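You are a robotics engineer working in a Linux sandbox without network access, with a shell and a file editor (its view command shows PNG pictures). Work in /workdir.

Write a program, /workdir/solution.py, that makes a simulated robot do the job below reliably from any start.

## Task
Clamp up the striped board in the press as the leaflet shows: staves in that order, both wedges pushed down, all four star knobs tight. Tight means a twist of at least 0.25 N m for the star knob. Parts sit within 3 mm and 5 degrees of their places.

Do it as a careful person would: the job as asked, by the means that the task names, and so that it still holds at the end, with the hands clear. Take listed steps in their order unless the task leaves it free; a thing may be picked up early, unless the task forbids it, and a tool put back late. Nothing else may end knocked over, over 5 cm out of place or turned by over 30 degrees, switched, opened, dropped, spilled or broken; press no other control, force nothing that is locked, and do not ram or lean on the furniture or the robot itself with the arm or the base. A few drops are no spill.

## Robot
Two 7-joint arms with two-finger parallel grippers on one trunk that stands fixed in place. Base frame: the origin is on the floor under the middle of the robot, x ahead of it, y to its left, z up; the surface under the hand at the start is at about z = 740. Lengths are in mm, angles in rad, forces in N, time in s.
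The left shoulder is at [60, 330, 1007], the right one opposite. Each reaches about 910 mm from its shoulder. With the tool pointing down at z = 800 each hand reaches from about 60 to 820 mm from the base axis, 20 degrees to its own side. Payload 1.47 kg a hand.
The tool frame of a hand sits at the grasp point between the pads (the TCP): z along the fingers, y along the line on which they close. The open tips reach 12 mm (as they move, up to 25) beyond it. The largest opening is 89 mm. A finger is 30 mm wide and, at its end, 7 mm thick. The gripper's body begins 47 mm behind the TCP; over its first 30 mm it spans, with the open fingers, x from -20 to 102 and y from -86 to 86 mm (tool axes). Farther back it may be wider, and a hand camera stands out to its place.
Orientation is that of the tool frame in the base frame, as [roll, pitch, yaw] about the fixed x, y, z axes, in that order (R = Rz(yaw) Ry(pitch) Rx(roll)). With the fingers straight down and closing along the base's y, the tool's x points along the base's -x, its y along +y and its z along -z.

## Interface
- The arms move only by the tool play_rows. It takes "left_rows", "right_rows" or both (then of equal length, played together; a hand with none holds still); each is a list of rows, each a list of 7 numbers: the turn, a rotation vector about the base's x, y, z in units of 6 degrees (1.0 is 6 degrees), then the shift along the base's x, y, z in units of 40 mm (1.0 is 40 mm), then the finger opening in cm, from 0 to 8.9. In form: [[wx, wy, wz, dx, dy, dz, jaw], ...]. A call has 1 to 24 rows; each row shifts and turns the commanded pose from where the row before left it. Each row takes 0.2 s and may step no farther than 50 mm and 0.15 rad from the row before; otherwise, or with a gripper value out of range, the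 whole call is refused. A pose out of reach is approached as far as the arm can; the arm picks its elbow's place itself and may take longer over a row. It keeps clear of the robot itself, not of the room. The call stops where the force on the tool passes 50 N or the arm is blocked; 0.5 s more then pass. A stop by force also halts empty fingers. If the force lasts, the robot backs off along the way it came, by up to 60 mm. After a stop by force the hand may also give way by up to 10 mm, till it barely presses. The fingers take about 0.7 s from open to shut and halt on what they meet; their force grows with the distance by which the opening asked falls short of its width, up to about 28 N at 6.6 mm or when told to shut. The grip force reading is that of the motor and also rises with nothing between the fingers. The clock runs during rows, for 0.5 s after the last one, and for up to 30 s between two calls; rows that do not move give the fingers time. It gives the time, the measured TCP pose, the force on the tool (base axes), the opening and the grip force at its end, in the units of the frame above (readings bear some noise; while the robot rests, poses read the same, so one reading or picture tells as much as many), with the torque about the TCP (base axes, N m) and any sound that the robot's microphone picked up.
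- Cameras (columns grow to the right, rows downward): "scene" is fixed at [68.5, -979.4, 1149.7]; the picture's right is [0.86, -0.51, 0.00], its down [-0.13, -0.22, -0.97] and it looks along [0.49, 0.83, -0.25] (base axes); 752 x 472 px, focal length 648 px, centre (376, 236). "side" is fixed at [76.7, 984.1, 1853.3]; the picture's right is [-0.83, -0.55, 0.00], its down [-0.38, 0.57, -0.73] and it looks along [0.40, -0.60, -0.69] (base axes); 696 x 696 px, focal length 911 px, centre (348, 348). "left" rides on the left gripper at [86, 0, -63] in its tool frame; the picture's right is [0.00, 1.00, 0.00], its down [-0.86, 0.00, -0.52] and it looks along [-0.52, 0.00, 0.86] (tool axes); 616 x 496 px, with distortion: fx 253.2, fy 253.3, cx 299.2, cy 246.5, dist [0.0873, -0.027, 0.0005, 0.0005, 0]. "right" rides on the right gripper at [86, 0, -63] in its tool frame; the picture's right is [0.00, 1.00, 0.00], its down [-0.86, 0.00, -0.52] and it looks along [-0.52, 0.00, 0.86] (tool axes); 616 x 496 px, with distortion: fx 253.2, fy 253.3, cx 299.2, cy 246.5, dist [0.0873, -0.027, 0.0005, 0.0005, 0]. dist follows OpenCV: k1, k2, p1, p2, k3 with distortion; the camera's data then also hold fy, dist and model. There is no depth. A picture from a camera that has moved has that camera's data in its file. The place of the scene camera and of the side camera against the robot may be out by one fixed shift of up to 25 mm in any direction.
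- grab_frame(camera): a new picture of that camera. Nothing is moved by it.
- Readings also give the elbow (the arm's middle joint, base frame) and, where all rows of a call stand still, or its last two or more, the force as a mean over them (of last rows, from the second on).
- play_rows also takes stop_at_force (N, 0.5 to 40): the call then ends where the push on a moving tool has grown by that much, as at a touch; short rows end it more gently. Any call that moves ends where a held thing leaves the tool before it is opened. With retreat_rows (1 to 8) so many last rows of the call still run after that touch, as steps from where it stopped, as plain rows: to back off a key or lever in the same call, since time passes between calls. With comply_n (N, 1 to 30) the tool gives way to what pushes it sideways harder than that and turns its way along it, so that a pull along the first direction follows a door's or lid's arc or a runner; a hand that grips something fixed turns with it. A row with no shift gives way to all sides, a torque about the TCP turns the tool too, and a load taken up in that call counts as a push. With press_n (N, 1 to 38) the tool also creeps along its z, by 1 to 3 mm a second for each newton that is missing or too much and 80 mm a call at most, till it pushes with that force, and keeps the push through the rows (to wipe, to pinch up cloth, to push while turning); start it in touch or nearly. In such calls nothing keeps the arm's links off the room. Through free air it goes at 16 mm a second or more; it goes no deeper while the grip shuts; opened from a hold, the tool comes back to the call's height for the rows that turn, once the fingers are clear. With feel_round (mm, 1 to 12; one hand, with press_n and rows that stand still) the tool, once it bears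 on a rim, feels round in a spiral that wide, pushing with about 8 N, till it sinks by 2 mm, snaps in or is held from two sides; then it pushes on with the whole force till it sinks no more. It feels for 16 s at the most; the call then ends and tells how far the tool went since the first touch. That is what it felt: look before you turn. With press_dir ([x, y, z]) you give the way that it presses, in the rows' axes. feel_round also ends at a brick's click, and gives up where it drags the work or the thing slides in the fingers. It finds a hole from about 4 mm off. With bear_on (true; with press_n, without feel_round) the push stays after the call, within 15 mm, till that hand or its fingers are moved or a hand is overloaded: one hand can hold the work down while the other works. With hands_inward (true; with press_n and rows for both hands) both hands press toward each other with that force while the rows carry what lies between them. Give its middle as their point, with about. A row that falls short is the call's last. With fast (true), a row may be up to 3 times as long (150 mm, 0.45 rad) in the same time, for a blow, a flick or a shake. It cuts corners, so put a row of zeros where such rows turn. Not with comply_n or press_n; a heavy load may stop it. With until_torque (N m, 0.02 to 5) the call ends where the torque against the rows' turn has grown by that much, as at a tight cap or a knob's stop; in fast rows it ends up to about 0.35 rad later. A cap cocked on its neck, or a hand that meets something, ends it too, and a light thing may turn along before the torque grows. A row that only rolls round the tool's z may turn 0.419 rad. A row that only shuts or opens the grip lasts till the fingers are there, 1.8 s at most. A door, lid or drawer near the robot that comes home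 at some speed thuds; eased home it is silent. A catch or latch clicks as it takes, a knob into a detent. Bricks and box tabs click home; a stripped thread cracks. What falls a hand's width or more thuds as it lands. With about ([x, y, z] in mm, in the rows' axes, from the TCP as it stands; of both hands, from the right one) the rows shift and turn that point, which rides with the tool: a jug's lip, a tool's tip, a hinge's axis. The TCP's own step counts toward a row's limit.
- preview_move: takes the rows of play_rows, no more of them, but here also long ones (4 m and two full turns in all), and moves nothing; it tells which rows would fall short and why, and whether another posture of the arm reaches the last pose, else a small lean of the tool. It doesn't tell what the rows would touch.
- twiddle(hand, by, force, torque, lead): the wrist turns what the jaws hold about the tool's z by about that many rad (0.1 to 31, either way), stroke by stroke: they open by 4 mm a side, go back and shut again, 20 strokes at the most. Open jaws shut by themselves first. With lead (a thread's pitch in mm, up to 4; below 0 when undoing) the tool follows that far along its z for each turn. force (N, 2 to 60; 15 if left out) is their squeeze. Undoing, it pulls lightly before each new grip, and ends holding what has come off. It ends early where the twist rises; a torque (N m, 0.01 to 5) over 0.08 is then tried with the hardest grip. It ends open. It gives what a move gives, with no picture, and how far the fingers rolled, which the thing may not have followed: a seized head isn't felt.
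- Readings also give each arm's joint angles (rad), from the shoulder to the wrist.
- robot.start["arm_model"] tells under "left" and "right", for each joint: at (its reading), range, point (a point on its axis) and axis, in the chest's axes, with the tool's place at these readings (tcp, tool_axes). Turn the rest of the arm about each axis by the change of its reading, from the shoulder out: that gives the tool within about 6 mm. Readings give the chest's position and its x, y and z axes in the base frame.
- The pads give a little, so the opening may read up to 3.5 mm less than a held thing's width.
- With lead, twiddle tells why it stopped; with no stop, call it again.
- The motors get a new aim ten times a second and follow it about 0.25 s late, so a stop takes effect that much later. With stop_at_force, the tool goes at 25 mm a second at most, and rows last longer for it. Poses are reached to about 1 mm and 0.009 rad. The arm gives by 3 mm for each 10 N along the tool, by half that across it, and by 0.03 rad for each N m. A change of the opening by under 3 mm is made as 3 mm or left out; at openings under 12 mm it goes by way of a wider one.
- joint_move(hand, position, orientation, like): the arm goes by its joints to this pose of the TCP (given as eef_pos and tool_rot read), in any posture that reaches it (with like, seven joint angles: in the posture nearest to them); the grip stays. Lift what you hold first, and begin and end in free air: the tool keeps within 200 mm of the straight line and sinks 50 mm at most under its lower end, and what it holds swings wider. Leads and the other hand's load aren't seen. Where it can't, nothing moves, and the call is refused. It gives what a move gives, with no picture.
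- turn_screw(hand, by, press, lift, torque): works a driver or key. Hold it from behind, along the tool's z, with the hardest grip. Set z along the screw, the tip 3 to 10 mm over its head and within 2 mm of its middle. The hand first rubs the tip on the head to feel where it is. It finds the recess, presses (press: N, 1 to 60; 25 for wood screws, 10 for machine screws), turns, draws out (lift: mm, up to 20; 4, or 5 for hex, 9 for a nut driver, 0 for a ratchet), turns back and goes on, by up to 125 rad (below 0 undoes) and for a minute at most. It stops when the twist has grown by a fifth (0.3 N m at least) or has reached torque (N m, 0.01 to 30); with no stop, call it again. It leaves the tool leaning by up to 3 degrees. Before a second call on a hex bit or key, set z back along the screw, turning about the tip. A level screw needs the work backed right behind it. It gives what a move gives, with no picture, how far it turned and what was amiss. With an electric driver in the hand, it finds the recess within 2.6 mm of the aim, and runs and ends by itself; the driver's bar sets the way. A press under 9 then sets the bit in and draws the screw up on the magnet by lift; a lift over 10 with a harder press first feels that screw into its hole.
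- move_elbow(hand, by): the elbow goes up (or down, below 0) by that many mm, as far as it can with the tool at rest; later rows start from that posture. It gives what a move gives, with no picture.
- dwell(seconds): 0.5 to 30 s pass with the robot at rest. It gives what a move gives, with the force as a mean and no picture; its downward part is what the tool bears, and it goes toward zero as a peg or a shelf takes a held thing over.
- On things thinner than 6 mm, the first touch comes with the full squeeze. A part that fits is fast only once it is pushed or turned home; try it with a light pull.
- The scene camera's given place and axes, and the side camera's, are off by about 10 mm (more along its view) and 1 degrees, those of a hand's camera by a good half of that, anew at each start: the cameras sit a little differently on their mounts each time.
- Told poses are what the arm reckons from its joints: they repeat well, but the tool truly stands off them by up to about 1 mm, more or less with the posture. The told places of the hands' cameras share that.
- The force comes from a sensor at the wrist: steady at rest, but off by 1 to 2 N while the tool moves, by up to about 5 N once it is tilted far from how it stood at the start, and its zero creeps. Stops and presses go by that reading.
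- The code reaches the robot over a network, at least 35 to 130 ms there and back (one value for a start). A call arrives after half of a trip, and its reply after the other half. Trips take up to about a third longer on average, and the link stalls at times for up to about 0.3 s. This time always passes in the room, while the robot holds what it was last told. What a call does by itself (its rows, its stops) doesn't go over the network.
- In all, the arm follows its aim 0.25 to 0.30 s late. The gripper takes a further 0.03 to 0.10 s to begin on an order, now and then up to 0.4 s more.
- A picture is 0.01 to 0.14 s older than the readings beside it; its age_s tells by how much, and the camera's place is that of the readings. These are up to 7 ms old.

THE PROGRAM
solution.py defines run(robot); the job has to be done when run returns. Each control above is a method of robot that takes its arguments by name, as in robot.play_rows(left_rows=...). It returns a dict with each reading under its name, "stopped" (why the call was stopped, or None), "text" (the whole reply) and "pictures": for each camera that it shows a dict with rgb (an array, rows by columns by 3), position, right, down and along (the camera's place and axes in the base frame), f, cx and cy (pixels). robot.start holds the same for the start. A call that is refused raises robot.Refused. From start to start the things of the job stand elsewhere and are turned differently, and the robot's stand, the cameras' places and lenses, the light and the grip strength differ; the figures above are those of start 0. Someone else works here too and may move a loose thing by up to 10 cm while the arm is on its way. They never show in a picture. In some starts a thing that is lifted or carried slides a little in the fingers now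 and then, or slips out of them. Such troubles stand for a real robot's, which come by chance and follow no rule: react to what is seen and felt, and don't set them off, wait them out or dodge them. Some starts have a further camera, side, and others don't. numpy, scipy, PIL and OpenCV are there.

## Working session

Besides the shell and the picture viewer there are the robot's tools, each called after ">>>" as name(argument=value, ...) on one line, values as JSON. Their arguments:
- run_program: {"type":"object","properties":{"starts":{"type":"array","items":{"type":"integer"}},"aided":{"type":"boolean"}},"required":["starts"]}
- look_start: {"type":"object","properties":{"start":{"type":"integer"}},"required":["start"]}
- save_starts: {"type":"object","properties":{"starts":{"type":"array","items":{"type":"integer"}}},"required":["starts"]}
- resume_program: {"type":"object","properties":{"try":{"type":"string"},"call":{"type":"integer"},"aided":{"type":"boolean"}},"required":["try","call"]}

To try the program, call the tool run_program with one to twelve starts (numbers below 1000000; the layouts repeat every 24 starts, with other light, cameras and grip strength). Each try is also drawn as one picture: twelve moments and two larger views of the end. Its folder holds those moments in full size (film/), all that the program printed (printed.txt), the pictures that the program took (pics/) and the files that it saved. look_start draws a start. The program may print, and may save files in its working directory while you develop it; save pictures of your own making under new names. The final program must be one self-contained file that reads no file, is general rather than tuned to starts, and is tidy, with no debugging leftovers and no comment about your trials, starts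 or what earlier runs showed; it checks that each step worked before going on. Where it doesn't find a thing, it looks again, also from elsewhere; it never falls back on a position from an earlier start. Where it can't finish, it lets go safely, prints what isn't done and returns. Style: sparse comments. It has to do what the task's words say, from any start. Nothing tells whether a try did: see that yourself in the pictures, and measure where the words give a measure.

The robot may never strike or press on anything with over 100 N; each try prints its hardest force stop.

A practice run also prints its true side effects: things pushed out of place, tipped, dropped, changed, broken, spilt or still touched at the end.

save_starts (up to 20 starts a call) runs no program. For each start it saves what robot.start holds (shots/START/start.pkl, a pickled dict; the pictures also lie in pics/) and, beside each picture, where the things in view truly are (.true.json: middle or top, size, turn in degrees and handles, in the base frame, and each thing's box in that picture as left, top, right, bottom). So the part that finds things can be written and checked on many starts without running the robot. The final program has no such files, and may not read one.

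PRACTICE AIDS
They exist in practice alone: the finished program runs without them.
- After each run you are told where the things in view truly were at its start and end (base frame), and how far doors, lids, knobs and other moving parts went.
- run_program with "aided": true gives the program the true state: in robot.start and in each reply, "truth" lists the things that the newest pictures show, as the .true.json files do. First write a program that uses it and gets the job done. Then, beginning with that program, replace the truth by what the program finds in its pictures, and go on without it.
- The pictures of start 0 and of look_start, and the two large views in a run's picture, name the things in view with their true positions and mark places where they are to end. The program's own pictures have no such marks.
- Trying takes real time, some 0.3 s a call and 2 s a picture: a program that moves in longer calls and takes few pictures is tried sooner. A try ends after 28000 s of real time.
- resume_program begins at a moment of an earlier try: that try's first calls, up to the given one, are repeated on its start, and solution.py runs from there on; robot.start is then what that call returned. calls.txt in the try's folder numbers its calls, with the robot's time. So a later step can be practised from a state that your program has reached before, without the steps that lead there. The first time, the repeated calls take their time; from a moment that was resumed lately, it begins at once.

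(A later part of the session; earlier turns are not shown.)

```bash
cd /workdir; cmp solution.py tmp/solution_v4.py && echo same; wc -l solution.py src/*.py; ls runs | tail -20
```

```text
same
  1973 solution.py
   285 src/a_geo.py
   558 src/b_vis.py
   155 src/c_arm.py
   242 src/d_plan.py
   757 src/e_job.py
  3970 total
027_start230
028_start235
029_start235
030_start304
031_start312
031_start313
031_start314
031_start315
031_start316
031_start317
031_start318
031_start319
031_start320
031_start321
031_start322
031_start323
032_start316
032_start318
032_start321
032_start322
```

```bash
cd /workdir; cat src/e_job.py
```

```text
from d_plan import *
# ---------------------------------------------------------------- the job

class Job:
    def __init__(self, robot):
        self.readings, self.troubles = dict(robot.start), (Trouble, robot.Refused)
        self.left, self.right = self.arms = [Arm(robot, side, self.readings) for side in ("left", "right")]
        self.things, self.press, self.table = [], None, None
        self.lost = []  # things that are no longer where they were last known
        self.active, self.held, self.hold, self.width, self.origin = None, None, None, 0.0, None
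        self.knobs = {}
        self.packed = 0.0  # width of the staves that lie against the fence

    def others(self, *things):
        return [thing for thing in self.things if thing not in things and thing is not self.held]

    def spare(self, kind):
        return [thing for thing in self.things if thing.kind is kind and thing.loose]

    def missing(self, kind):
        return STOCK.get(kind, 1) - sum(thing.kind is kind for thing in self.things)

    def lose(self, thing):
        self.things.remove(thing)
        self.lost.append(thing)

    def on_press(self, thing):
        return (footprint(thing.kind, thing.pose) & footprint(PRESS, self.press.pose)).sum() > 20

    # ------------------------------------------------------------ moving

    def use(self, arm):
        if self.active not in (None, arm):
            self.park(self.active)
        self.active = arm

    def park(self, arm):
        home = tool_pose(410, arm.shoulder[1] + 280 * arm.sign, TABLE + 260, 0.6 * arm.sign)
        self.cross(arm, home, None if self.held else 89)
        if arm.tangled():
            arm.untangle(home)
            self.check_hold(arm)

    def travel(self, arm, goal, opening=None):
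        if arm.tangled() and not self.held:
            self.park(arm)
        self.cross(arm, goal, opening)
        if difference(arm.pose, goal)[0] > 5:
            self.move(arm, goal)
        if np.greater(difference(arm.pose, goal), (8, 0.06)).any():
            self.park(arm)
            raise Trouble("the hand fell short")

    def cross(self, arm, goal, opening):
        """Goes up, across and down to the goal, as low as is clear."""
        start, others = arm.target, self.others()
        hands = [hand_shape(gap) for gap in {arm.gap, arm.gap if opening is None else opening}]
        lowest = max(start[2, 3], goal[2, 3])
        for z, draw_in in [(z, d) for z in np.arange(lowest, max(lowest, TABLE + 300) + 1, 14) for d in (0, 0.15, 0.3)]:
            a, b = (arm.within_reach(raised(T, z - T[2, 3])) for T in (start, goal))
            inner = [frame(T[:3, :3], T[:3, 3] + draw_in * (arm.shoulder - T[:3, 3]) * (1, 1, 0)) for T in (a, b)]
            via = [a, *inner, b] if draw_in else [a, b]
            path = np.array([arm.pose_at(q) for q in arm.steps(arm.coordinates(a), via[1:], 15, 0.1)])
            room = min(clearance(path, hand, others).min() for hand in hands)
            if self.held:
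                room = min(room, clearance(path @ inv(self.hold), self.held.kind.shape, others).min())
            if room > 12:
                break
        else:
            raise Trouble("no clear way for the hand")
        note("travel", arm.side, z, draw_in, goal)
        if z - start[2, 3] > 5 and start[2, 3] < TABLE + 130:
            self.move(arm, via.pop(0), stride=30)
        arm.lift_elbow()
        self.move(arm, *via, goal, opening=opening)

    def move(self, arm, *poses, **options):
        stopped = arm.go(*poses, **options)
        self.check_hold(arm)
        if stopped:
            raise Trouble(f"the hand was stopped: {stopped}")

    def check_hold(self, arm):
        if self.held:
            self.held.pose = arm.pose @ inv(self.hold)
            if arm.gap < self.width - 5:
                thing, self.held = self.held, None
                self.lose(thing)
                raise Trouble(f"the {thing.kind.name} slipped out")

    # ------------------------------------------------------------ looking

    def look_from(self, arm, x, y, height, yaw=0, tilt=30):
        self.use(arm)
        self.travel(arm, arm.within_reach(tool_pose(x, y, TABLE + height, rad(yaw), rad(tilt))), 89)
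        return arm.look()

    def overview(self, arm):
        stands = [(400, 420, 15), (720, 440, 30), (590, 130, 30)] if arm is self.left else [(400, -350, 15), (720, -330, 30), (450, 0, 20)]
        return [self.look_from(arm, x, y, 250, 0, tilt) for x, y, tilt in stands]

    def sight_press(self, arm):
        """Looks over the table and calibrates the arm's camera on the press. Returns the views and the press's pose."""
        views, near = self.overview(arm), self.press and self.press.pose
        press = find_press(views, near)
        for x, y in ((620, 250), (620, -150), (480, 100)):
            if press is None:
                views.append(self.look_from(arm, x, y, 270))
                press = find_press(views, near)
        if press is None:
            self.arms.reverse()  # the other camera may see it better
            raise Trouble("the press was not found")
        x, y, _ = apply(press, (-120, 0, 0))
        views += [self.look_from(arm, x, y + 15 * (arm.sign - 1), 160, yaw, 15) for yaw in (-80, 80)]
        seen = {view: pose for view in views[2:] if (pose := fit_press(close_by(press), [view])) is not None}
        press, support = calibrate(list(seen), list(seen.values())) if len(seen) > 1 else (None, 0)
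        note("press", press, support, inv(CAMERA) @ arm.eye.mount)
        if support < 0.7:
            arm.eye = Eye()
            raise Trouble("the press was not seen well enough")
        self.press = Thing(PRESS, press)
        return views, press

    def survey(self):
        """Finds the press and the parts, and makes both arms agree on where the press is."""
        sightings = [self.sight_press(arm) for arm in self.arms]
        pose, views = mean_on_table([press for _, press in sightings]), []
        for arm, (own, press) in zip(self.arms, sightings):
            bias = apply(pose, (-90, 0, 0)) - apply(press, (-90, 0, 0))
            arm.bias, arm.aim[:3] = arm.bias + bias, arm.aim[:3] + bias
            for view in own:
                view.tool = frame(p=bias) @ view.tool
                view.refresh()
            views += own
        self.press = Thing(PRESS, pose)
        self.things, self.table = [self.press], find_table(views, pose)
        leaflet = find_leaflet(views, pose)
        if leaflet is not None:
            self.things.append(Thing(LEAFLET, leaflet))
        self.find_missing(views)

    def open_area(self, without=None):
        """The part of the grid where the table is free."""
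        area = self.table.copy()
        for thing in self.others(without):
            area &= ~footprint(thing.kind, thing.pose)
        return area

    def find_missing(self, views):
        for kind in (HOLDER, *STOCK):
            if self.missing(kind):
                self.things += find_parts(kind, views, self.open_area(), self.others(), self.missing(kind))

    def update(self, view, near):
        """Measures the loose things near a point anew, and looks for those that are no longer where they were."""
        gone = []
        for thing in self.others():
            if thing.loose and norm((thing.at - near)[:2]) < 90 + thing.kind.half[0] and showing([view], thing.at):
                merit, pose = judge_on_table(thing.kind, [thing.pose], [view], self.others(thing))
                note("update", thing.kind.name, merit, pose, pose[:3, 3] - thing.at)
                if merit > thing.kind.sure:
                    thing.pose = pose
                else:
                    gone.append(thing)
        for thing in gone:
            self.lose(thing)
        self.find_missing([view])
        note("view", view, self)

    def look_round(self, kind, point):
        """Looks from three sides for a thing that may lie any way about a point."""
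        arm = min(self.arms,
                  key=lambda arm: np.interp(norm((point - arm.shoulder)[:2]), (160, 360, 560, 1560), (600, 0, 0, 1000)) - 120 * (arm is self.active))
        bearing = heading(point - arm.shoulder)
        x, y, _ = apply(flat(*arm.shoulder, bearing), (max(norm((point - arm.shoulder)[:2]) - 40, 340), 0, 0))
        yaws = sorted((-70, 0, 70), reverse=bool(arm.twist(arm.target) > 0))
        views = [self.look_from(arm, x, y, 170, np.degrees(bearing) + yaw, 15) for yaw in yaws]
        merit, pose = locate(kind, views, self.others(), point, 200)
        note("located", kind.name, merit, pose)
        if merit > max(kind.sure, 0.55):
            self.things.append(Thing(kind, pose))
        self.find_missing(views)
        note("view", views[-1], self)

    def recover(self):
        """Looks for the lost things where they were last known."""
        while self.lost:
            thing = self.lost[-1]
            if thing.kind in STOCK and self.missing(thing.kind):
                note("dropped", thing.kind.name, thing.pose)
                self.look_round(thing.kind, thing.at)
            self.lost.pop()

    def search(self, kind):
        """Looks over the whole table until a spare thing of the kind is known."""
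        views = []
        for arm in sorted(self.arms, key=lambda arm: arm is not self.active):
            views += self.overview(arm)
            self.find_missing(views)
            if self.spare(kind):
                return
        points = [np.array((x, y, TABLE)) for x in (420, 760) for y in (-380, -80, 220, 520)]
        hints = [locate(kind, showing(views, point), self.others(), point, 190) for point in points if showing(views, point)]
        for merit, pose in sorted(hints, key=lambda hint: -hint[0])[:3]:
            if merit > 0.3 and not self.spare(kind):
                self.look_round(kind, pose[:3, 3])
        if not self.spare(kind):
            raise Trouble(f"no {kind.name} was found")

    # ------------------------------------------------------------ choosing

    def spots(self, thing, rest=None):
        """Free places on the table to set a thing down, upright unless a rest is given; the handiest first."""
        kind, spots = thing.kind, []
        rest = kind.rests[0] if rest is None else rest
        room = cv2.distanceTransform(self.open_area(thing).astype(np.uint8), cv2.DIST_L2, 5) * CELL
        half, tilted = abs(rest[:3, :3]) @ kind.half, rest[2, 2] < 0.9
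        along = np.linspace(-1, 1, 9)[:, None] * (half - min(half[:2])) * (1, 1, 0)
        yaws = rad(np.arange(0, 360, 15) if tilted else np.arange(0, 1 if kind is KNOB else 180 if kind.long else 360, 30))
        for x, y, yaw in product(range(340, 700, 30), range(-420, 540, 30), yaws):
            i, j, _ = ((apply(flat(x, y, 0, yaw), along) - (GRID_X[0, 0], GRID_Y[0, 0], 0)) / CELL).astype(int).T
            margin = room[i, j].min() - min(half[:2])
            if margin > 20:
                cost = np.hypot(x - 450, y - self.press.at[1] / 2) / 100 + max(55 - margin, 0) / 8
                spots.append((flat(x, y, 0, yaw) @ rest, cost + abs(wrap(yaw)) * (kind is WEDGE and not tilted)))
        return sorted(spots, key=lambda spot: spot[1])

    def direct(self, thing, goals, others):
        plans = [Picks(arm, thing, others).plan(goals) for arm in self.arms]
        for plan in filter(None, plans):
            plan.cost += 0.8 * (plan.arm is not self.active)
        return cheapest(plans)

    def by_way_of_table(self, thing, spots, goals=None, rough=False):
        """A plan that sets the thing down on a spot, from where it can be taken straight to one of the goals."""
        others, plans = self.others(thing), []
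        picks = [p for p in (Picks(arm, thing, others, rough) for arm in self.arms) if len(p.costs)]
        for spot in spots if picks else ():
            plan = cheapest(p.plan([spot]) for p in picks)
            onward = plan and (self.direct(Thing(thing.kind, spot[0]), goals, others) if goals else plan)
            if onward:
                plan.cost, plan.final = plan.cost + onward.cost + 6, False
                plans.append(plan)
                if len(plans) == 5:
                    break
        return cheapest(plans)

    def choose(self, things, goals):
        plans = [plan for plan in (self.direct(thing, goals, self.others(thing)) for thing in things) if plan]
        if min([plan.cost for plan in plans], default=np.inf) > 9.5:
            plans += filter(None, (self.by_way_of_table(thing, self.spots(thing)[:80], goals) for thing in things))
        return min(plans, key=lambda plan: plan.cost - plan.thing.at[0] / 120, default=None)

    def righting(self, thing):
        """A plan that sets a toppled thing down a quarter turn nearer to upright."""
        if thing.toppled == 1:
            return self.by_way_of_table(thing, self.spots(thing))
        return self.by_way_of_table(thing, self.spots(thing, thing.kind.rests[1]), self.spots(thing)[:100])

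    def spots_as_it_lies(self, thing):
        return self.spots(thing, thing.kind.on_table(flat(0, 0, 0, -heading(thing.pose[:3, 0]))[:3, :3] @ thing.pose[:3, :3]))[:300]

    def lifting_out(self, thing):
        """A plan that takes a thing however it can be taken, and sets it down as it is on a free spot."""
        return self.by_way_of_table(thing, self.spots_as_it_lies(thing), rough=True)

    # ------------------------------------------------------------ handling

    def stand_off(self, arm, tool):
        """Where the camera has a good look at what the tool is about to touch."""
        return arm.within_reach(raised(tool, 62) @ flat(0, 0, -35))

    def aside(self, arm, wedge, tool):
        """Only from one side does it show which way a wedge faces."""
        across = wedge.pose[:3, 1] * (1, 1, 0)
        return self.stand_off(arm, frame(p=110 * across * np.sign((arm.shoulder - wedge.at) @ across)) @ tool)

    def still_there(self, arm, thing, tool):
        """Has a close look before the tool goes to a thing. Returns how far it lies off, or None if it was moved."""
        self.use(arm)
        before, stands = thing.pose, [self.stand_off(arm, tool)]
        if thing.kind is WEDGE and not thing.toppled:
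            stands.insert(0, self.aside(arm, thing, tool))
        for stand in stands:
            self.travel(arm, stand, 89)
            self.update(arm.look(), thing.at)
            shift, turn = difference(before, thing.pose)
            if thing not in self.things or shift > 8 or (turn > 0.3 and thing.kind is not KNOB):
                return None
        return frame(p=thing.at - before[:3, 3]) if thing.kind is KNOB else thing.pose @ inv(before)

    def take(self, kind, goals):
        """Picks up a thing of the kind so that it can be set on one of the goals. Returns the arm."""
        if self.held:  # an attempt went wrong, so the hold is not to be trusted
            thing = self.held
            self.put_aside()
            self.lose(thing)
        for _ in range(14):
            self.recover()
< truncated lines 300-461 >
... x, y, z, yaw=0.0):
        return self.press.pose @ flat(x, y, z, yaw)

    def off_place(self, thing, place):
        """How a thing lies against its place: shifts along the press's axes, and the turn."""
        return (thing.at - place[:3, 3]) @ self.press.pose[:3, :3], thing.kind.apart(thing.pose, place)[1]

    def found_at(self, kind, place, low, high, turn):
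        """A spare thing that already lies about a place, within bounds along the press's axes, or None."""
        if not self.held:
            self.recover()
            for thing in self.spare(kind):
                shift, angle = self.off_place(thing, place)
                if (low < shift).all() and (shift < high).all() and angle < turn:
                    return thing

    def confirm(self, thing, place, most=3.5, wrong=()):
        """Looks whether a thing sits in its place, and not in one of the wrong poses."""
        view, others = self.active.look(), self.others(thing)
        there, _ = judge(thing.kind, [place], [view], others, sigma=(0.3, 0.3, 0, 0, 0, 0.2), reaches=(4, 3, 2))
        merit, thing.pose = judge(thing.kind, [place, *wrong], [view], others, sigma=(3, 3, 3, 3, 3, 3))
        shift, turn = self.off_place(thing, place)
        note("confirm", thing.kind.name, there, merit, shift, turn)
        note("view", view, self)
        if there < max(merit - 0.08, 0.5) and (merit < 0.45 or norm(shift) > most or turn > 0.08):
            self.lose(thing)
            raise Trouble(f"the {thing.kind.name} is not in its place")
        thing.pose, thing.loose = place, False

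    def lay_stave(self, kind):
        width = 2 * kind.half[1]
        place = self.in_press(-self.packed - width / 2, 0, BED + 11, pi / 2)
        stave = self.found_at(kind, place, (self.packed + width - 125, -5, -3.5), (4, 5, 3.5), 0.2)
        if not stave:
            gaps = [gap for gap in (11, 13, 18, 28, 40, 55, 70, 85) if self.packed + gap + width < 159.5]
            goals = [(frame(p=-gap * self.press.pose[:3, 0]) @ place, gap / 40) for gap in gaps]
            arm = self.take(kind, goals)
            stave, pose = self.held, self.line_up(arm, goals, 36)
            for side in (0, 1.8, -1.8, 3.6, -3.6):
                if self.lower(arm, pose @ flat(side, 0, 0), 26 if side == 0 else 16, 3) < 6:
                    break
            else:
                arm.rise(25)
                raise Trouble("the stave came down on something")
            self.release(arm, pose, 3.5)
        self.push_home(stave, place)
        self.confirm(stave, place)
        self.packed += width

    def push_home(self, stave, place):
        """Pushes a stave along the bed until it lies against the fence or the stave before it."""
        half, others = stave.kind.half[1], self.others(stave)
        x0, x1 = (apply(inv(self.press.pose), T[:3, 3])[0] - half - 45 * abs(T[:3, 0] @ self.press.pose[:3, 0]) for T in (stave.pose, place))
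        choices = []
        for arm in self.arms:
            for opening, opening_cost in ((60, 0), (0, 1.5)):
                for tilt in TILTS[:7]:
                    tip = finger_reach(opening)
                    front, low = tip * np.sin(tilt) + 15 * np.cos(tilt), tip * np.cos(tilt) + 15 * np.sin(tilt)
                    start, end = (self.press.pose @ tool_pose(x - front, 0, BED + 3.5 + low, 0, tilt) for x in (x0 - 5, x1))
                    cost = strain(arm, end) + crowding([start], opening, others)[0] + 6 * tilt + opening_cost + 4 * (arm is not self.active)
                    choices.append((cost, arm, opening, start, end))
        cost, arm, opening, start, end = min(choices, key=lambda choice: choice[0])
        if not np.isfinite(cost):
            raise Trouble("the stave cannot be pushed home")
        self.use(arm)
        self.travel(arm, raised(start, 34), opening)
        self.descend(arm, start)
        ahead = self.press.pose[:3, 0]
        if not arm.go(frame(p=-4 * ahead) @ end, stride=5, stop_at_force=8):
            arm.touch(9 * ahead, 7)
        note("pushed", (end[:3, 3] - arm.pose[:3, 3]) @ ahead, arm.read("contact_force"))
        arm.go(frame(p=-4 * ahead) @ arm.pose)
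        stave.pose = place
        arm.rise(60)

    def set_wedge(self, slot):
        place = self.in_press(-self.packed - 16, slot, BED + 25)
        wedge = self.found_at(WEDGE, place, (-4, -3, -3), (3, 3, 10), 0.1)
        if wedge:
            wedge.pose, wedge.loose = place, False
            return
        arm = self.take(WEDGE, [(place, 0)])
        wedge, (ahead, across, up) = self.held, self.press.pose[:3, :3].T
        pose = self.line_up(arm, [(place, 0)], 36)
        # Between the slots there is room to feel for the last stave with the wedge's foot.
        self.move(arm, pose @ flat(-9, -slot, 36) @ self.hold)
        if arm.touch(-22 * up, 4, 4) or not arm.touch(20 * ahead, 4):
            arm.rise(25)
            raise Trouble("the wedge did not find the last stave")
        pose = pose @ flat((arm.pose @ inv(self.hold) - pose)[:3, 3] @ ahead, 0, 0)
        note("felt", inv(place) @ pose)
        self.move(arm, pose @ flat(-3, -slot, 32) @ self.hold, pose @ flat(-2, 0, 30) @ self.hold, stride=15)
        for side in (0, 1.2, -1.2, 2.4, -2.4):
            if self.lower(arm, pose @ flat(-1.5, side, 12), 15, 4, stride=1.5) < 3.5:
                break
            arm.rise(6)
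        else:
            raise Trouble("the wedge did not go into its slot")
        arm.go(pose @ flat(0, side, -2) @ self.hold, stride=1.5, stop_at_force=8)
        note("wedge", arm.pose[:3, 3] - (pose @ self.hold)[:3, 3])
        self.release(arm, place, 12, 55)
        self.travel(arm, self.aside(arm, wedge, place @ tool_pose(0, 0, 28)), 89)
        backwards = place @ flat(5, 0, 1, pi) @ turned(0, 0.2, 0)
        self.confirm(wedge, place, 6, [backwards])

    def press_down(self, wedge):
        choices = []
        for arm in self.arms:
            for tilt in TILTS[:5]:
                tool = wedge.pose @ fingertip((3 * (tilt == 0), 0, 25), 0, tilt)
                choices.append((strain(arm, tool) + 30 * tilt + 2 * (arm is not self.active), arm, tool))
        _, arm, tool = min(choices, key=lambda choice: choice[0])
        self.use(arm)
        self.travel(arm, raised(tool, 25), 0)
        arm.settle(raised(tool, 22))
        arm.go(raised(tool, -6), stride=2.5, stop_at_force=3)
        note("touch", arm.pose[2, 3] - tool[2, 3], arm.read("contact_force"))
        zero = arm.read("contact_force")[2]
        pressed = arm.go(raised(tool, -24), stride=1.1, stop_at_force=30) or arm.read("contact_force")[2] - zero > 18
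        height = arm.pose[2, 3] - tool[2, 3]
        note("pressed", height, arm.read("contact_force"))
        arm.sync()
        arm.rise(30)
        if not pressed or height > 3:
            raise Trouble("the wedge is not down")

    def press_wedges(self, rounds):
        for wedge in [thing for thing in self.things if thing.kind is WEDGE] * rounds:
            self.press_down(wedge)

    def lay_bar(self, y):
        place = self.in_press(BAR_X, y, BED + 33)
        bar, goals = self.found_at(BAR, place, (-3, -3, -3), (3, 3, 3), 0.09), [(place, 0)]
        if bar:
            bar.pose, bar.loose = place, False
            return
        arm = self.take(BAR, goals)
        bar = self.held
        pose = self.line_up(arm, goals, 50)
        for dx, dy in AROUND:
            if self.lower(arm, frame(p=(dx, dy, 0)) @ pose, 43, 4) < 7:
                break
            arm.go(raised(pose @ self.hold, 45), stride=5)
        else:
            raise Trouble("the bar did not go over the studs")
        self.release(arm, place, 12, 60)
        self.confirm(bar, place)

    def start_knob(self, stud):
        place = self.in_press(*stud, THREAD_TOP)
        knob = self.found_at(KNOB, place, (-2.5, -2.5, -10), (2.5, 2.5, 3), 0.2)
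        if not knob:
            goals = [(self.in_press(*stud, STUD_TOP + 11), 0)]
            arm = self.take(KNOB, goals)
            knob, pose = self.held, self.line_up(arm, goals, 14)
            for dx, dy in AROUND:
                if self.lower(arm, frame(p=(dx, dy, -10)) @ pose, 15, 4, stride=1.2) < 6:
                    break
            else:
                raise Trouble("the knob did not go onto its stud")
            note("started", inv(self.press.pose) @ knob.pose)
            self.release(arm, place, 12, 45)
            self.knob_height(knob)
        knob.pose = self.in_press(*stud, np.clip(knob.at[2] - TABLE, THREAD_SEAT, THREAD_TOP))
        knob.loose, self.knobs[stud] = False, knob

    def knob_height(self, knob):
        """Looks how high a knob sits on its stud."""
        view = self.active.look()
        guesses = [knob.pose @ flat(0, 0, 0, yaw) for yaw in rad(np.array((0, 15, 30, 45)))]
        merit, pose = judge(KNOB, guesses, [view], self.others(knob), sigma=(0.4, 0.4, 5, 0, 0, 20))
        note("knob", merit, inv(self.press.pose) @ pose, knob.at[2] - TABLE)
        note("view", view, self)
        if merit < 0.4:
            self.lose(knob)
            raise Trouble("the knob is not on its stud")
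        return pose[2, 3] - TABLE

    def arc(self, knob):
        """The longest clockwise stroke round a knob: the arm, its first tool pose and the angle."""
        yaws, best = rad(np.arange(175, -176, -5)), (-np.inf,)
        for arm in self.arms:
            base = flat(*knob.at, arm.bearing(knob.pose))
            for tilt in TILTS[:8]:
                hold = grasp(KNOB, np.array([0, 0, 1.0]), np.array([0, -1.0, 0]), tilt, 14 + 6 * np.sin(tilt))
                tools = np.array([base @ flat(0, 0, 0, yaw) @ hold for yaw in yaws])
                ok = arm.reaches(tools) & (clearance(tools, hand_shape(46), self.others(knob)) > 1.5)
                for a, b in np.flatnonzero(np.diff(np.r_[0, ok, 0])).reshape(-1, 2):
                    worth = np.log(b - a) - 1.5 * tilt + 0.2 * (arm is self.active)
                    best = max(best, (worth, arm, tools[a], yaws[a] - yaws[b - 1]), key=lambda choice: choice[0])
        if best[0] < 1:
            raise Trouble("there is no room to turn the knob")
        return best[1:]

    def stroke(self, arm, knob, span, torque):
        """Grips a knob and turns it by the span, or until it takes the torque. Returns the angle and the torque."""
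        zero, start, yaw = arm.read("wrist_torque")[2], arm.target, arm.aim[3]
        arm.grip(0)
        if not 30 < arm.gap < 42:
            arm.grip(50)
            raise Trouble("the fingers did not close on the knob")
        angles = np.linspace(0, span, int(span / 0.27) + 2)[1:]
        path = [raised(swung(start, knob.at, -angle), -PITCH * angle / 2 / pi) for angle in angles]
        free = knob.at[2] - TABLE - PITCH * span / 2 / pi > THREAD_SEAT + 0.5
        stopped = arm.go(*path, turn=0.3 if free else 0.1, fast=bool(free), until_torque=0.6 * torque + 0.1 * free)
        twist = arm.read("wrist_torque")[2] - zero
        for _ in range(20 if stopped else 0):
            if twist > torque or yaw - arm.aim[3] > span:
                break
            arm.go(swung(arm.target, knob.at, -0.035))
            twist = arm.read("wrist_torque")[2] - zero
        angle = yaw - arm.aim[3]
        arm.grip(50)
        return angle, twist

    def screw(self, stud, torque, height=THREAD_SEAT - 4):
        """Turns a knob clockwise until it takes the torque or is down to the height."""
        if self.knobs[stud] not in self.things:
            self.start_knob(stud)
        knob = self.knobs[stud]
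        arm, tool, span = self.arc(knob)
        note("arc", arm.side, span, tool)
        self.use(arm)
        self.travel(arm, raised(tool, 40), 50)
        self.descend(arm, tool)
        while True:
            left = (knob.at[2] - TABLE - height) / PITCH * 2 * pi
            angle, twist = self.stroke(arm, knob, min(span, max(left, 0.3)), torque)
            tool, knob.pose = (raised(T, -PITCH * angle / 2 / pi) for T in (tool, knob.pose))
            note("stroke", angle, twist, knob.at[2] - TABLE)
            if twist > torque or left - angle < 0.3:
                break
            arm.go(*[swung(tool, knob.at, -a) for a in np.linspace(angle, 0, int(angle / 0.38) + 2)[1:]], turn=0.42, fast=True)
            arm.sync()
            arm.go(tool)
        arm.rise(45)
        if twist < torque or knob.at[2] - TABLE > THREAD_SEAT + 1.5:  # else it took the torque where its thread ends
            seen = self.knob_height(knob)
            if seen > THREAD_TOP - 2 or (twist < torque and height < THREAD_SEAT):
                knob.pose[2, 3] = TABLE + np.clip(seen - 1, THREAD_SEAT, THREAD_TOP)
                raise Trouble("the knob did not go down its thread")
        knob.pose[2, 3] = TABLE + max(height, THREAD_SEAT)

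    def steps(self):
        yield "find the press and the parts", self.survey
        for n, name in enumerate(ORDER):
            yield f"lay stave {n + 1} ({name})", partial(self.lay_stave, STAVES[name])
        for slot in SLOTS:
            yield "set a wedge", partial(self.set_wedge, slot)
        yield "push the wedges down", partial(self.press_wedges, 2)
        for y in BAR_Y:
            yield "lay a bar", partial(self.lay_bar, y)
        for y in BAR_Y:
            # One knob alone would lever the bar up, so both come down before either is tightened.
            back, front = ((x, y) for x in STUD_X)
            yield "put on a front knob", partial(self.start_knob, front)
            yield "run it down", partial(self.screw, front, SNUG, THREAD_SEAT + 1.1)
            yield "put on a back knob", partial(self.start_knob, back)
            yield "run it down", partial(self.screw, back, SNUG)
            yield "tighten the front knob", partial(self.screw, front, TIGHT)
            yield "tighten the back knob", partial(self.screw, back, TIGHT)
            yield "push the wedges down again", partial(self.press_wedges, 1)  # clamping works them up a little
        yield "clear the hands", lambda: self.park(self.active)

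    def let_go(self):
        """Sets down whatever is held and takes the hand away."""
        arm = self.active
        if self.held:
            with suppress(*self.troubles):
                self.put_aside()
        with suppress(*self.troubles):
            if self.held:
                arm.touch((0, 0, TABLE - self.held.at[2]), 3, 5)
                self.release(arm, self.held.pose, 12, 60)
            if arm:
                self.park(arm)

    def attempt(self, name, step):
        for _ in range(7):
            try:
                step()
                return True
            except self.troubles as trouble:
                print(f"{name}: {trouble}")
        return False


def run(robot):
    job = Job(robot)
    steps = list(job.steps())
    for n, (name, step) in enumerate(steps):
        if not job.attempt(name, step):
            job.let_go()
            print("Not done:", "; ".join(name for name, _ in steps[n:]))
            return
    print("The board is clamped up.")
```

```bash
cd /workdir; sed -n 296,465p src/e_job.py
```

```text
            self.put_aside()
            self.lose(thing)
        for _ in range(14):
            self.recover()
            if not self.spare(kind):
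                self.search(kind)
            astray = [thing for thing in self.things if thing.loose and thing.kind in STOCK and (thing.toppled or self.on_press(thing))]
            things = astray[:1] or self.spare(kind)
            plan = self.righting(things[0]) if things[0].toppled else things[0].kind is kind and self.choose(things, goals)
            if astray or kind is WEDGE:
                plan = plan or cheapest(map(self.lifting_out, things))
            if not plan:
                self.make_room(things)
            elif self.pick(plan):
                if plan.final:
                    return plan.arm
                self.set_down(plan.arm, plan.goals)
                if plan.rough or (plan.thing.toppled and plan.thing.kind is KNOB):
                    self.lose(plan.thing)
        raise Trouble(f"no {kind.name} could be picked up")

    def descend(self, arm, tool, height=30):
        """Brings empty fingers down to a pose, feeling their way."""
        arm.settle(raised(tool, height))
        if arm.go(tool, stride=5, stop_at_force=6):
            arm.rise(60)
            raise Trouble("the fingers met something on their way down")

    def pick(self, plan):
        """Returns whether the thing was taken; it is not if a close look calls for a new plan."""
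        arm, thing, tool = plan.arm, plan.thing, plan.tool
        note("plan", arm.side, thing.kind.name, plan.final, plan.cost, thing.pose, plan.tool, plan.opening, plan.goals[0][0])
        offset = self.still_there(arm, thing, tool)
        if offset is None:
            return False
        tool = offset @ tool
        if clearance([tool], hand_shape(plan.opening), self.others(thing))[0] < 0.8 or arm.stretch(tool) > arm.STRETCH + 3:
            return False
        arm.go(arm.within_reach(raised(tool, 50)), opening=plan.opening)
        try:
            self.descend(arm, tool, 34)
            arm.grip(0)
            note("gap", arm.gap, plan.width)
            least, most = plan.width + np.array((-plan.width + 9, 8) if plan.rough else (-4 - 8 * (thing.kind is WEDGE), 2.5))
            if not least < arm.gap < most:
                arm.grip(max(plan.opening, arm.gap + 6))
                arm.rise(60)
                raise Trouble(f"the fingers did not close on the {thing.kind.name}")
        except Trouble:
            self.lose(thing)
            raise
        slip = inv(tool) @ arm.pose
        slip = nudge((slip[0, 3], 0, slip[2, 3], 0, 100 * logv(slip[:3, :3])[1], 0))
        self.held, self.hold, self.width, self.origin = thing, inv(thing.pose) @ tool @ slip, arm.gap, thing.pose
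        self.move(arm, arm.within_reach(raised(arm.target, 30)), stride=10)
        return True

    def room_plans(self, things):
        """For things that cannot be picked up as they lie: the best drag, or else a plan to move a neighbour."""
        ways = [way for thing in things for way in drags(self.arms, thing, self.others(thing), self.table)]
        way = min(ways, key=lambda way: way[0], default=None)
        if way is None or way[0] > 30:
            apart = {other: min(spacing(thing, other) for thing in things) for other in self.others(*things) if other.loose}
            for other in sorted(apart, key=apart.get):
                if apart[other] < (60 if other.kind is KNOB else 120) and other.kind is not HOLDER and not other.toppled:
                    plan = self.direct(other, self.spots(other)[:40], self.others(other))
                    if plan:
                        return None, plan
        return way, None

    def make_room(self, things):
        way, plan = self.room_plans(things)
        if way:
            self.drag(*way[1:])
        elif not plan:
            self.lose(things[0])
            raise Trouble(f"the {things[0].kind.name} cannot be reached")
        elif self.pick(plan):
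            self.set_down(plan.arm, plan.goals)

    def drag(self, arm, thing, start, opening, shift):
        """Shut fingers press on the thing's top; open ones go down behind it."""
        note("drag", arm.side, thing.kind.name, thing.pose, start, opening, shift)
        offset = self.still_there(arm, thing, start)
        if offset is not None:
            start = offset @ start
            arm.go(arm.within_reach(raised(start, 50)), opening=opening)
            arm.settle(raised(start, 30 if opening else 18))
            if arm.go(raised(start, 0 if opening else -9), stride=2.5, stop_at_force=4) and not opening:
                arm.go(raised(arm.target, -3))
            arm.touch(shift * (1 + opening / 10 / norm(shift)), 12, 5)
            thing.pose = frame(p=(arm.pose - start)[:3, 3] * (1, 1, 0) - shift * opening / 10 / norm(shift)) @ thing.pose
            arm.rise(50)

    def measure_hold(self, view):
        """Sees how the held thing sits in the fingers."""
        kind, axes = self.held.kind, view.tool[:3, :3]
        pose = view.tool @ inv(self.hold)
        guesses = [pose @ flat(0, 0, 0, yaw) for yaw in rad(np.array((0, 15, 30, 45)))] if kind is KNOB else [pose]
        level = pose[:3, :3] if kind is KNOB else flat(0, 0, 0, heading(axes[:, 1]) - pi / 2)[:3, :3]
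        steady = judge(kind, guesses, [view], [], sigma=(2, 2, 0, 0, 0, 20) if kind is KNOB else (2, 0.5, 0, 0, 0, 0.5),
                       axes=level, reaches=(7, 5, 3, 2))
        slid = judge(kind, guesses, [view], [], sigma=(4, 0.5, 4, 0.5, 8, 0.5), axes=axes, reaches=(14, 10, 7, 5, 3, 2))
        merit, fitted = slid if slid[0] > steady[0] + (0.17 if kind in (WEDGE, KNOB) else 0.03) else steady
        note("hold", steady[0], inv(pose) @ steady[1], slid[0], inv(pose) @ slid[1], "slid" if fitted is slid[1] else "")
        if merit > 0.4:
            self.held.pose, self.hold = fitted, inv(fitted) @ view.tool

    def way_to_put(self, goals):
        return best_put(self.active, self.held.kind, self.hold[None], np.array([self.width]), np.zeros(1), goals, self.others())

    def line_up(self, arm, goals, height):
        """Holds the thing a little above a goal and measures it against the press. Returns its pose at the goal."""
        for _ in range(4):
            best = self.way_to_put(goals)
            if best is None:
                raise Trouble(f"the {self.held.kind.name} cannot be set in its place as it is held")
            goal = best[2]
            hover = arm.within_reach(raised(goal @ self.hold, height))
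            self.travel(arm, hover)
            view = arm.look()
            before = self.hold
            self.measure_hold(view)
            press, support, amount = refit(PRESS, self.press.pose, [view], self.others(self.press) + [self.held],
                                           sigma=(1, 1, 0, 0, 0, 0.4), reaches=(6, 4, 3, 2))
            note("local press", support, amount, inv(self.press.pose) @ press)
            note("view", view, self)
            if self.held.kind is KNOB:
                goal = goal @ flat(0, 0, 0, heading((before @ inv(self.hold))[:3, 0]))
            shift, turn = difference(raised(goal @ self.hold, height), hover)
            if shift < 8 and turn < 0.06:
                near = norm((goal[:3, 3] - apply(press, (-90, 0, 0)))[:2]) < 160
                return press @ inv(self.press.pose) @ goal if near and support > 0.4 and amount > 30 else goal
        raise Trouble(f"the {self.held.kind.name} keeps sliding in the fingers")

    def lower(self, arm, pose, start, force, stride=2.0):
        """Lowers the held thing from a height above the pose onto it. Returns how far above it it stopped."""
        tool = pose @ self.hold
        arm.settle(raised(tool, start))
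        self.check_hold(arm)
        arm.go(tool, stride=stride, stop_at_force=force)
        self.check_hold(arm)
        note("lower", arm.pose[:3, 3] - tool[:3, 3])
        return arm.pose[2, 3] - tool[2, 3]

    def release(self, arm, pose, play=5, height=35):
        arm.grip(self.width + play)
        self.held.pose, self.held = pose, None
        arm.rise(height)

    def set_down(self, arm, spots):
        """Sets the held thing on a spot or, if none suits its hold, back where it was."""
        spots = spots + [(self.origin, 50)]
        pose = self.line_up(arm, [(raised(pose, rise), cost + rise) for pose, cost in spots for rise in (0, 3, 8)], 60)
        pose[2, 3] = min((spot for spot, _ in spots), key=lambda spot: difference(spot, pose)[0])[2, 3]
        self.move(arm, raised(pose @ self.hold, 30))
        self.lower(arm, raised(pose, -2), 26, 3, stride=2.5)
        self.release(arm, pose, 18, 50)

    def put_aside(self):
        spots = self.spots(self.held)[:80]
        self.set_down(self.active, spots if self.way_to_put(spots) else self.spots_as_it_lies(self.held))

    # ------------------------------------------------------------ steps

    def in_press(self, x, y, z, yaw=0.0):
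        return self.press.pose @ flat(x, y, z, yaw)

    def off_place(self, thing, place):
        """How a thing lies against its place: shifts along the press's axes, and the turn."""
```

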